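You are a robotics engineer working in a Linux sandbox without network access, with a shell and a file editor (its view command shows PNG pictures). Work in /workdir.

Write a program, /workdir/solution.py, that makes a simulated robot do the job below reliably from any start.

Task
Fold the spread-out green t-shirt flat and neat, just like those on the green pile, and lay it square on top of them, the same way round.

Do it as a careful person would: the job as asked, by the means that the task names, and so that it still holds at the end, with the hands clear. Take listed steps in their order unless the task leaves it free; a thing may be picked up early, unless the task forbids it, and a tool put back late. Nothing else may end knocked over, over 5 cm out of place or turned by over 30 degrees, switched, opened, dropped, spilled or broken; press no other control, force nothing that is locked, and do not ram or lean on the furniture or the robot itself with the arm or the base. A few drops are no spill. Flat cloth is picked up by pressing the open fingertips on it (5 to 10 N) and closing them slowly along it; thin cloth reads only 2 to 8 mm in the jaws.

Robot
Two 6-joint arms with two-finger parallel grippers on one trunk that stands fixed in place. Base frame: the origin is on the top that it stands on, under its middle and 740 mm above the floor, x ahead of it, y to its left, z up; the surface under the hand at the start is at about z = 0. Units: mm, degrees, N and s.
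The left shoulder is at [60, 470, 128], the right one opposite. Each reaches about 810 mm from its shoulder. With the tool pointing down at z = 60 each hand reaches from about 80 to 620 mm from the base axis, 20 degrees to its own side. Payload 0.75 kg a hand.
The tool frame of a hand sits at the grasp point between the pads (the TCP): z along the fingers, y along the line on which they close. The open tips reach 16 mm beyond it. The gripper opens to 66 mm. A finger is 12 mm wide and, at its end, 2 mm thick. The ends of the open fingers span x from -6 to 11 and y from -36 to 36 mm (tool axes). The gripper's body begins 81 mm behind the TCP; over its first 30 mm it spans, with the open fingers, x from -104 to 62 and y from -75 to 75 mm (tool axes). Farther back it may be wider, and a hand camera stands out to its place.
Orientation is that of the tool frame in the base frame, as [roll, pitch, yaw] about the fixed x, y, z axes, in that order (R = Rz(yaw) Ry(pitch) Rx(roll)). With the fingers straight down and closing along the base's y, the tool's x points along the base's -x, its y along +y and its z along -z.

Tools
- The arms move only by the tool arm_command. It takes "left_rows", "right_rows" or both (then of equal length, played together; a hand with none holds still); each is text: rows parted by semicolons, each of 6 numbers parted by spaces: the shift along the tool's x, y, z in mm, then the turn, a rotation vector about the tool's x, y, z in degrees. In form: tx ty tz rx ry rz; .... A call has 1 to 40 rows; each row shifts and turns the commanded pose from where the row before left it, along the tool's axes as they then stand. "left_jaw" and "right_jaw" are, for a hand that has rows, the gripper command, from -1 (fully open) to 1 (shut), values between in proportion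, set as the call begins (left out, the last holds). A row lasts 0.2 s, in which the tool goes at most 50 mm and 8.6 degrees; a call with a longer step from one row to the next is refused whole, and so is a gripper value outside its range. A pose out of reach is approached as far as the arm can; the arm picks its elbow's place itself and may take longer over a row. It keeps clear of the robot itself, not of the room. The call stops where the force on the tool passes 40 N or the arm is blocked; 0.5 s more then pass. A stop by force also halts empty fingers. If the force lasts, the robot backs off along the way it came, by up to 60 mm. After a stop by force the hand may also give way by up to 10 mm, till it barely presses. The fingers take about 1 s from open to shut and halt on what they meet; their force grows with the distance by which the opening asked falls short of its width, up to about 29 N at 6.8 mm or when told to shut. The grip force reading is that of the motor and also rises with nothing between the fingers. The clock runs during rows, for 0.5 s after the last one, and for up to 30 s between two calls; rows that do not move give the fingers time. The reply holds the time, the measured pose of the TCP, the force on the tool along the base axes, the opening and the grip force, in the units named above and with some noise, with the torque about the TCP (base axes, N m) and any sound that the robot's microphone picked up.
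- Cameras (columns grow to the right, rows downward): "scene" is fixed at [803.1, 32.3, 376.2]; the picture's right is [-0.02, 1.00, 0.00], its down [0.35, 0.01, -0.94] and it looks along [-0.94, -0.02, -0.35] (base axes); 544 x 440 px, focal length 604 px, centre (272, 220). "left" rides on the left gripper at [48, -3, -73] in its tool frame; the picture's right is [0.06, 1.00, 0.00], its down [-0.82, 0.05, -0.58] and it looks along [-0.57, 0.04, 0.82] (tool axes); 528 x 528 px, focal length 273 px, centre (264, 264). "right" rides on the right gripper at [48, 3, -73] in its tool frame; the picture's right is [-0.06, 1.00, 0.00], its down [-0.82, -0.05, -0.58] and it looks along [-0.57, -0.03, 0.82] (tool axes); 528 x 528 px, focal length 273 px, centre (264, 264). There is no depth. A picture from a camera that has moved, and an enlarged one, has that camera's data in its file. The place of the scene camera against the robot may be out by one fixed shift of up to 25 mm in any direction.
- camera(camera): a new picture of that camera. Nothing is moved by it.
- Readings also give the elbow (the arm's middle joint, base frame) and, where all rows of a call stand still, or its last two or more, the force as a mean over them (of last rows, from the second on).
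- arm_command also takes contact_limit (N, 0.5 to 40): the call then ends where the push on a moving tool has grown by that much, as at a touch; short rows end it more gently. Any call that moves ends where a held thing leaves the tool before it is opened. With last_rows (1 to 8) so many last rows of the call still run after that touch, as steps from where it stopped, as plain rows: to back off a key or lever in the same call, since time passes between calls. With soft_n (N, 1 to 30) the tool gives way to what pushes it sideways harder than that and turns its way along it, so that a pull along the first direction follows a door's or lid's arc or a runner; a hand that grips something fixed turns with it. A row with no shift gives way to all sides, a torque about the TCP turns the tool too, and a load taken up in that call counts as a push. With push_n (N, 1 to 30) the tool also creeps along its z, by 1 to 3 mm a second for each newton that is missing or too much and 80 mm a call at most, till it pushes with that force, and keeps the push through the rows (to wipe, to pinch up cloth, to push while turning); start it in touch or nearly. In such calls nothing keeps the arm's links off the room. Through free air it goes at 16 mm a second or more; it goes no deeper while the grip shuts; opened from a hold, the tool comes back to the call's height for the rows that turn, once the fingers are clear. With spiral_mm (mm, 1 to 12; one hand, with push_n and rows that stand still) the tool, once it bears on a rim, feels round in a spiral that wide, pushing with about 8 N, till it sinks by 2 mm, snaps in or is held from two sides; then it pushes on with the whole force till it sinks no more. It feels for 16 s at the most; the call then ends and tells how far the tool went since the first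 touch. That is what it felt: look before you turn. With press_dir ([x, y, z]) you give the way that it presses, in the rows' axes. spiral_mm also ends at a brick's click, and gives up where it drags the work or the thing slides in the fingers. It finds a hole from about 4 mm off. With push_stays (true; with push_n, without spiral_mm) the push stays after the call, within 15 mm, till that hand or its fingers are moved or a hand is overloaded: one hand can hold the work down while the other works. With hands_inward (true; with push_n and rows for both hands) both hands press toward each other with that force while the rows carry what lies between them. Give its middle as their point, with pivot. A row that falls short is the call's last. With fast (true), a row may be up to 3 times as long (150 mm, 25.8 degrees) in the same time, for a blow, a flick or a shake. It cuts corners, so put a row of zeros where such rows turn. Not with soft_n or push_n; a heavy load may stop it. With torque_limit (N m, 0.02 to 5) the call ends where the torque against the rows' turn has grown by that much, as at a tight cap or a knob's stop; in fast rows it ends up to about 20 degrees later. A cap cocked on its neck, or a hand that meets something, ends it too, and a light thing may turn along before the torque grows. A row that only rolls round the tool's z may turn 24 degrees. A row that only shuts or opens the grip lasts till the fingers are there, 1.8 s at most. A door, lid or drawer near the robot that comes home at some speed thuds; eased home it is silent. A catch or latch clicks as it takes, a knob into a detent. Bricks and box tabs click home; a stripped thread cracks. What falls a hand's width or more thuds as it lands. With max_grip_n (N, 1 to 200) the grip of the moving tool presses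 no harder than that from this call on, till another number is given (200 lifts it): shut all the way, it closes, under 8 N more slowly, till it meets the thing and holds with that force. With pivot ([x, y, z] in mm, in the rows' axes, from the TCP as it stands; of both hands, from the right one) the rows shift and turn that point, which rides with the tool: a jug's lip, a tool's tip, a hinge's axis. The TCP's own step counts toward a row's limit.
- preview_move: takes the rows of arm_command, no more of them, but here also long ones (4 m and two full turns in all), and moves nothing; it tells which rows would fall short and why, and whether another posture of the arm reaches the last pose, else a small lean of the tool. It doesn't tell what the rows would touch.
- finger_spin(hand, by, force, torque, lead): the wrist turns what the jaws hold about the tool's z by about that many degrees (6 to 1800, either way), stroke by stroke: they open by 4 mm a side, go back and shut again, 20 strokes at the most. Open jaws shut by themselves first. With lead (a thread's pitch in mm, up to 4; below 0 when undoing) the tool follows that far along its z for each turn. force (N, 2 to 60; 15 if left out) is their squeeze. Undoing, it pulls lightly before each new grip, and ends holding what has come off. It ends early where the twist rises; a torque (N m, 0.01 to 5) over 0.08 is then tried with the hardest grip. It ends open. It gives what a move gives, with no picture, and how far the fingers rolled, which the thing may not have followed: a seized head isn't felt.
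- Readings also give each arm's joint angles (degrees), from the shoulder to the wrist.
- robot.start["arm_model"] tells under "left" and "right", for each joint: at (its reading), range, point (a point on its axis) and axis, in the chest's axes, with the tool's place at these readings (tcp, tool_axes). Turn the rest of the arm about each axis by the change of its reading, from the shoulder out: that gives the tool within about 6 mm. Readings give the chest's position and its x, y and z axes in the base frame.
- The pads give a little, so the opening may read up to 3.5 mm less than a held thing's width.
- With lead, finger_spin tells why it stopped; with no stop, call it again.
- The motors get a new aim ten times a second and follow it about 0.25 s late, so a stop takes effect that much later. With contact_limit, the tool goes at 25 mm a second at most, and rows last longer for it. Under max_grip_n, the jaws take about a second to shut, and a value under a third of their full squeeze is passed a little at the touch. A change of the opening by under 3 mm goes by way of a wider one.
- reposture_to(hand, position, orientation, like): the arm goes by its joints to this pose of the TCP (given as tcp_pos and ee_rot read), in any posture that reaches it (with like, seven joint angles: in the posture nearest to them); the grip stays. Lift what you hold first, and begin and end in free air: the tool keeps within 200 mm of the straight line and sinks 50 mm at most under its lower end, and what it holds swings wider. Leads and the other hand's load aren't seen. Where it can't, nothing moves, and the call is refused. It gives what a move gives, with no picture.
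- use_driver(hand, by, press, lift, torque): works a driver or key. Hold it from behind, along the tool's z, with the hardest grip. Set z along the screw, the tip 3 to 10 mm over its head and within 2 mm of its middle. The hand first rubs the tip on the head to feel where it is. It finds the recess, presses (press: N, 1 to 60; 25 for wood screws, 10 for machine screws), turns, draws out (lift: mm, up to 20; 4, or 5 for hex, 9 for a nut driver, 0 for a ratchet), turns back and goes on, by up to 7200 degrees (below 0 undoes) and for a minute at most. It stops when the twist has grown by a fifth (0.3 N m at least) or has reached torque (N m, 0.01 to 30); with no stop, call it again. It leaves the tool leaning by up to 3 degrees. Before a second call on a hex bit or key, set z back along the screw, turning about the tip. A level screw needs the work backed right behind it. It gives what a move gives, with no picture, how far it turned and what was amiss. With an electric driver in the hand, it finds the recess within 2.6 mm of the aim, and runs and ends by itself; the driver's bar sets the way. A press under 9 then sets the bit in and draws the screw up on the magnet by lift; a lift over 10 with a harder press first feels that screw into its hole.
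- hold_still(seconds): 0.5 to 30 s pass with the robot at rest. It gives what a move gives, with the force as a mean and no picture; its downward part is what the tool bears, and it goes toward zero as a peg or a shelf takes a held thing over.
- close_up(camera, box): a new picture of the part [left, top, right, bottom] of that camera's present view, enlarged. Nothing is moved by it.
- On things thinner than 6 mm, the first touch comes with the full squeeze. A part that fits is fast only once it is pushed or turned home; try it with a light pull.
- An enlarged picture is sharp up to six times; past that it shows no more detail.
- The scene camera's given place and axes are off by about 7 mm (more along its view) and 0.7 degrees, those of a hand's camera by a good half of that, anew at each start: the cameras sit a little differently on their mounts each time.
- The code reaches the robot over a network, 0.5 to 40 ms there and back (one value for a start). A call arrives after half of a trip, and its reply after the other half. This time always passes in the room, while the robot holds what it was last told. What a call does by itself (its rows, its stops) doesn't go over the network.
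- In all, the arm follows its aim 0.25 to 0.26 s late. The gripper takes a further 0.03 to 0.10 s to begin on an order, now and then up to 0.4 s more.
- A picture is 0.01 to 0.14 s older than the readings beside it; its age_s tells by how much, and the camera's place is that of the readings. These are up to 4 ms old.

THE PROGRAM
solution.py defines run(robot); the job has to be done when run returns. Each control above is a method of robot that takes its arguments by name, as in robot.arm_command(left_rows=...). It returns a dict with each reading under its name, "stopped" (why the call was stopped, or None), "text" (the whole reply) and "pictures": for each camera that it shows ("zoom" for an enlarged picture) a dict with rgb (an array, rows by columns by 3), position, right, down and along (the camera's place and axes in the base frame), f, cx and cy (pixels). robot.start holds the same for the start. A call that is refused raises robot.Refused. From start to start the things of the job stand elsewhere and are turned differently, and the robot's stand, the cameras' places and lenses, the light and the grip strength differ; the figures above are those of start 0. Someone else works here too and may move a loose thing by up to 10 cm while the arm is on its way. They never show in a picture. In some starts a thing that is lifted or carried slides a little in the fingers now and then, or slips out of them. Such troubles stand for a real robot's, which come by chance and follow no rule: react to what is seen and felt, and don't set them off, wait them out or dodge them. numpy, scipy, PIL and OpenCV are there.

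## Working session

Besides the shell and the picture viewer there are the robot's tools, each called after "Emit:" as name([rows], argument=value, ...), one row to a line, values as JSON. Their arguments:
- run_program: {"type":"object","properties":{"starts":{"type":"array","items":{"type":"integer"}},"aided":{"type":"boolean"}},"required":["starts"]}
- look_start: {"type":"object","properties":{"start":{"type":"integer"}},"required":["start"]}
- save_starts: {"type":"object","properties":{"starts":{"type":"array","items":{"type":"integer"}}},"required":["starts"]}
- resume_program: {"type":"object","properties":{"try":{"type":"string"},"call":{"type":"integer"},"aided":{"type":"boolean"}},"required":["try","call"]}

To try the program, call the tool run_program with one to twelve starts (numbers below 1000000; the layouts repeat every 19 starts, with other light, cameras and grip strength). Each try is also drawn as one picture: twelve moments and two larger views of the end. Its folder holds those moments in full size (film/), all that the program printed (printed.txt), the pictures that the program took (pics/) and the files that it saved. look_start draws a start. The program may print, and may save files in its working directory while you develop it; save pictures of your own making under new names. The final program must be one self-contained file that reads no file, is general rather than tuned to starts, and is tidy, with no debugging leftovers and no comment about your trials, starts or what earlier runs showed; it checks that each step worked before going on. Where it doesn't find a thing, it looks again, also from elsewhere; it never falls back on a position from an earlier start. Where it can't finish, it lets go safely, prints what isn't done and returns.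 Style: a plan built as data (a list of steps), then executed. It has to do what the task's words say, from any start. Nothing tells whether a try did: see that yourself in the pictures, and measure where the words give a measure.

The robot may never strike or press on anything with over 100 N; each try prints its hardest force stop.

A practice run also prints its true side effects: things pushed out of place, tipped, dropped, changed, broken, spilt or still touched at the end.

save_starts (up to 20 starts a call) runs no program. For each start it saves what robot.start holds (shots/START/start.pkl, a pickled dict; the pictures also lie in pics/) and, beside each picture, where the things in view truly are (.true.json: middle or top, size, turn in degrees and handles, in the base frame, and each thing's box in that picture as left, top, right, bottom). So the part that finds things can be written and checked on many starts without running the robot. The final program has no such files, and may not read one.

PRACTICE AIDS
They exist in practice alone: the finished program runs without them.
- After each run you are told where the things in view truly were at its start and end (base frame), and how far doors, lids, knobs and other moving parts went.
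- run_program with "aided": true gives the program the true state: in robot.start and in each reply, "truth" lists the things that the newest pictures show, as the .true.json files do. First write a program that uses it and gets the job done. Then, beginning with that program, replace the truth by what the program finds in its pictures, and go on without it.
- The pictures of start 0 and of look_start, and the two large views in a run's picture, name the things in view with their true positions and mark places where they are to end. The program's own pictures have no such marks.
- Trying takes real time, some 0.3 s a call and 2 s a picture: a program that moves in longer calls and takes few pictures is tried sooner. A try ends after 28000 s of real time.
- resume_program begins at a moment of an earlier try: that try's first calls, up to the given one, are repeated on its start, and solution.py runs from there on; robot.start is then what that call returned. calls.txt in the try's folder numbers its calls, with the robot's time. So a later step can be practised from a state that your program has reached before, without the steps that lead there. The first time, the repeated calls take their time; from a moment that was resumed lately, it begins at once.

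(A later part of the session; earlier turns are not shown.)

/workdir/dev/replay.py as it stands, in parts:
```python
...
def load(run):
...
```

View /workdir/pics/t.png

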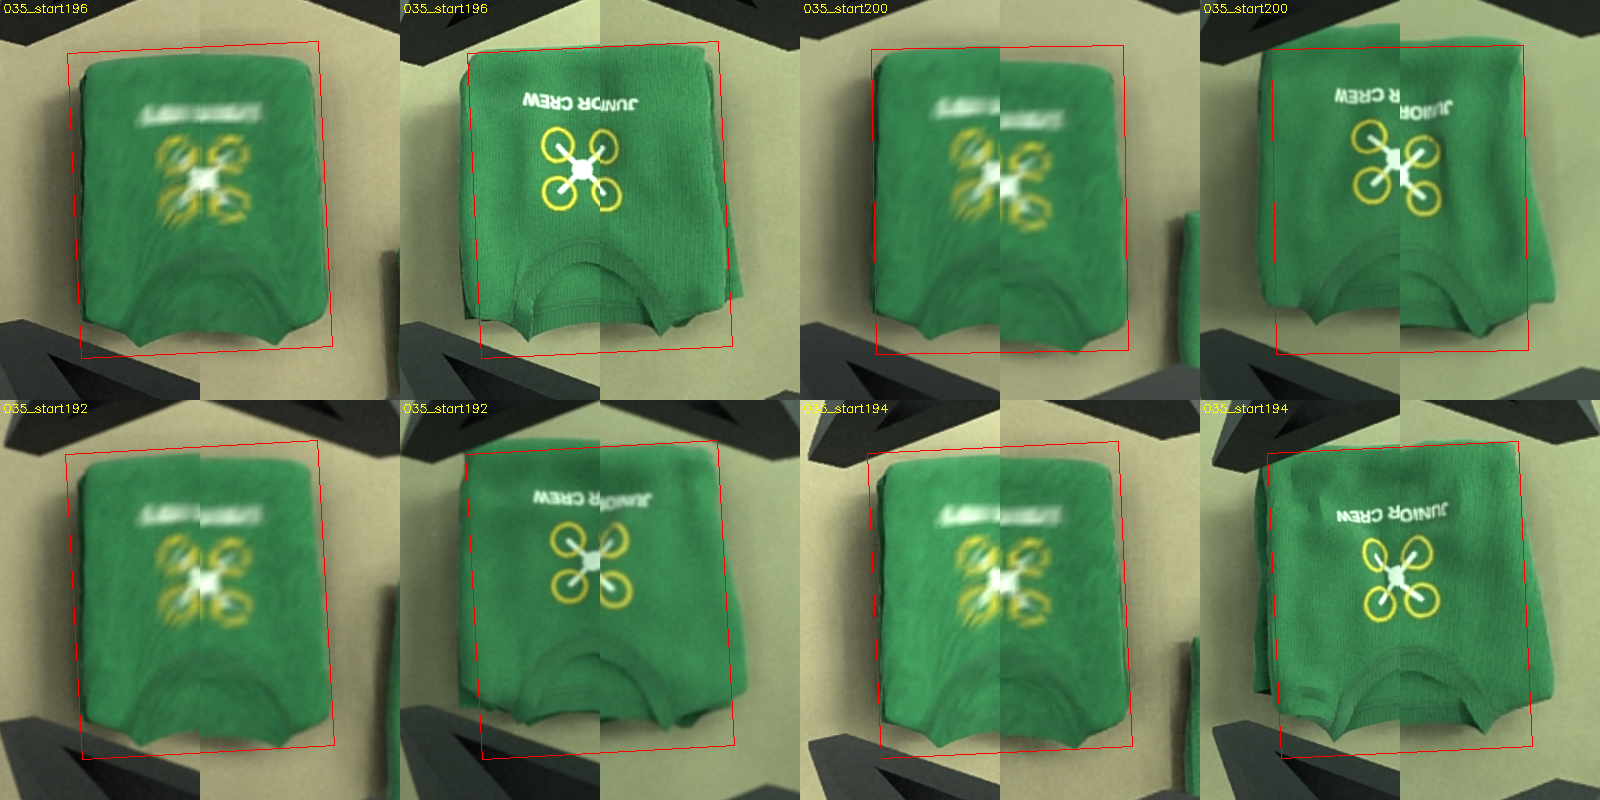

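```bash
cd /workdir; python3 - <<'E'
import sys,pickle,numpy as np
for s in (192,194,196,200,193,201):
    L=pickle.load(open(f'/workdir/runs/035_start{s}/log.pkl','rb')); n0=L['states'][7]['n']; last=None; print('==',s)
    for i,(name,kw,rep,am) in enumerate(L['log'][n0:n0+34],n0+1):
        for t in rep.get('truth') or []:
            if 'own_corners' in t:
                x=f"neck {t['neck']} c {t['corners']} hem {t['own_corners'][:2]} cuffs {t['own_corners'][2:]}".replace('.0','').replace(', ',' ')
                if x!=last and (kw.get('camera')=='scene' or last is None or i>n0+30): print(i,kw.get('camera',''),x); last=x
E
python3 -c "
import cv2,numpy as np
r=[np.hstack([cv2.imread(f'runs/035_start{s}/s_{k}.png')[140:,144:] for s in (192,194,196,200)]) for k in ('h2','h3')]
cv2.imwrite('pics/t.png',np.vstack(r))"
```

```text
== 192
151  neck [236 -153 7] c [[343 45 21] [152 52 17] [155 -141 2] [344 -142 12]] hem [[287 -134 9] [205 -136 12]] cuffs [[265 -38 5] [260 -53 17]]
170 scene neck [89 170 4] c [[185 78 20] [164 289 141] [74 251 6] [121 77 15]] hem [[131 128 10] [99 202 11]] cuffs [[177 168 62] [160 177 51]]
174 scene neck [180 196 30] c [[331 100 133] [321 298 130] [181 286 56] [182 94 43]] hem [[193 158 28] [176 238 34]] cuffs [[262 180 79] [241 188 86]]
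181  neck [240 203 70] c [[438 114 69] [439 296 79] [240 300 71] [244 103 66]] hem [[248 159 71] [243 248 74]] cuffs [[342 186 67] [325 195 81]]
== 194
149  neck [251 -158 2] c [[352 -147 20] [350 49 13] [147 43 17] [151 -127 13]] hem [[302 -125 9] [194 -122 12]] cuffs [[208 -104 10] [241 -84 14]]
168 scene neck [134 168 2] c [[238 87 13] [219 295 136] [124 256 14] [166 75 8]] hem [[193 133 9] [163 237 14]] cuffs [[191 232 10] [208 196 21]]
172 scene neck [243 198 12] c [[386 99 115] [376 306 124] [230 289 35] [239 93 26]] hem [[247 156 28] [250 265 45]] cuffs [[262 252 53] [265 207 72]]
179  neck [283 192 64] c [[498 113 71] [480 302 68] [305 308 66] [307 86 80]] hem [[308 151 72] [317 263 75]] cuffs [[331 251 71] [345 208 76]]
== 196
150  neck [262 -160 3] c [[363 -135 2] [335 45 19] [154 42 10] [162 -153 4]] hem [[305 -137 12] [222 -144 9]] cuffs [[276 -36 5] [223 -76 12]]
169 scene neck [122 165 2] c [[233 87 11] [213 291 132] [95 245 10] [185 68 3]] hem [[166 123 10] [134 203 9]] cuffs [[225 170 55] [186 224 26]]
173 scene neck [230 210 18] c [[372 106 116] [372 299 133] [216 292 40] [220 116 31]] hem [[236 157 22] [230 241 21]] cuffs [[308 179 81] [266 238 77]]
180  neck [275 209 69] c [[485 126 72] [476 302 64] [278 303 73] [297 96 67]] hem [[291 153 72] [283 245 71]] cuffs [[387 184 67] [346 241 75]]
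== 200
151  neck [258 -160 2] c [[361 -152 17] [357 50 19] [168 43 11] [204 -169 2]] hem [[320 -127 7] [222 -117 15]] cuffs [[254 -28 15] [251 -80 11]]
169 scene neck [115 151 2] c [[222 63 33] [206 285 135] [93 227 10] [158 55 1]] hem [[187 105 5] [154 204 12]] cuffs [[208 196 70] [195 183 13]]
173 scene neck [226 191 7] c [[352 85 145] [360 290 128] [203 278 31] [215 81 25]] hem [[230 142 28] [227 236 37]] cuffs [[300 208 85] [247 202 58]]
181 left neck [276 191 64] c [[490 102 67] [485 283 79] [284 283 86] [295 80 82]] hem [[302 145 70] [309 241 78]] cuffs [[395 209 68] [334 204 69]]
== 193
150  neck [252 -165 2] c [[357 -153 20] [345 40 10] [169 43 24] [171 -157 24]] hem [[287 -134 13] [205 -132 12]] cuffs [[195 -36 9] [338 -70 10]]
169 scene neck [75 159 2] c [[204 100 28] [155 290 147] [48 234 5] [121 65 2]] hem [[136 136 13] [99 211 10]] cuffs [[148 252 75] [191 106 37]]
173 scene neck [176 185 30] c [[334 107 121] [321 290 144] [159 267 47] [187 78 51]] hem [[187 159 36] [182 242 41]] cuffs [[269 259 90] [238 110 75]]
180  neck [229 188 66] c [[439 117 73] [429 292 76] [238 287 72] [261 76 75]] hem [[248 160 73] [246 242 73]] cuffs [[347 262 71] [315 116 73]]
== 201
151  neck [267 -166 2] c [[377 -134 17] [357 40 13] [177 43 7] [193 -162 29]] hem [[325 -123 10] [225 -129 9]] cuffs [[210 -41 9] [314 -91 11]]
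169 scene neck [126 145 2] c [[258 80 14] [214 287 149] [96 219 5] [165 74 8]] hem [[207 119 8] [161 209 10]] cuffs [[202 248 71] [231 141 17]]
173 scene neck [244 179 13] c [[394 108 123] [374 300 134] [211 258 25] [250 82 40]] hem [[250 138 47] [247 231 43]] cuffs [[316 259 88] [277 149 73]]
181 left neck [287 180 64] c [[506 121 81] [484 308 74] [275 265 80] [318 84 72]] hem [[326 142 75] [317 237 71]] cuffs [[401 264 72] [360 157 70]]
```

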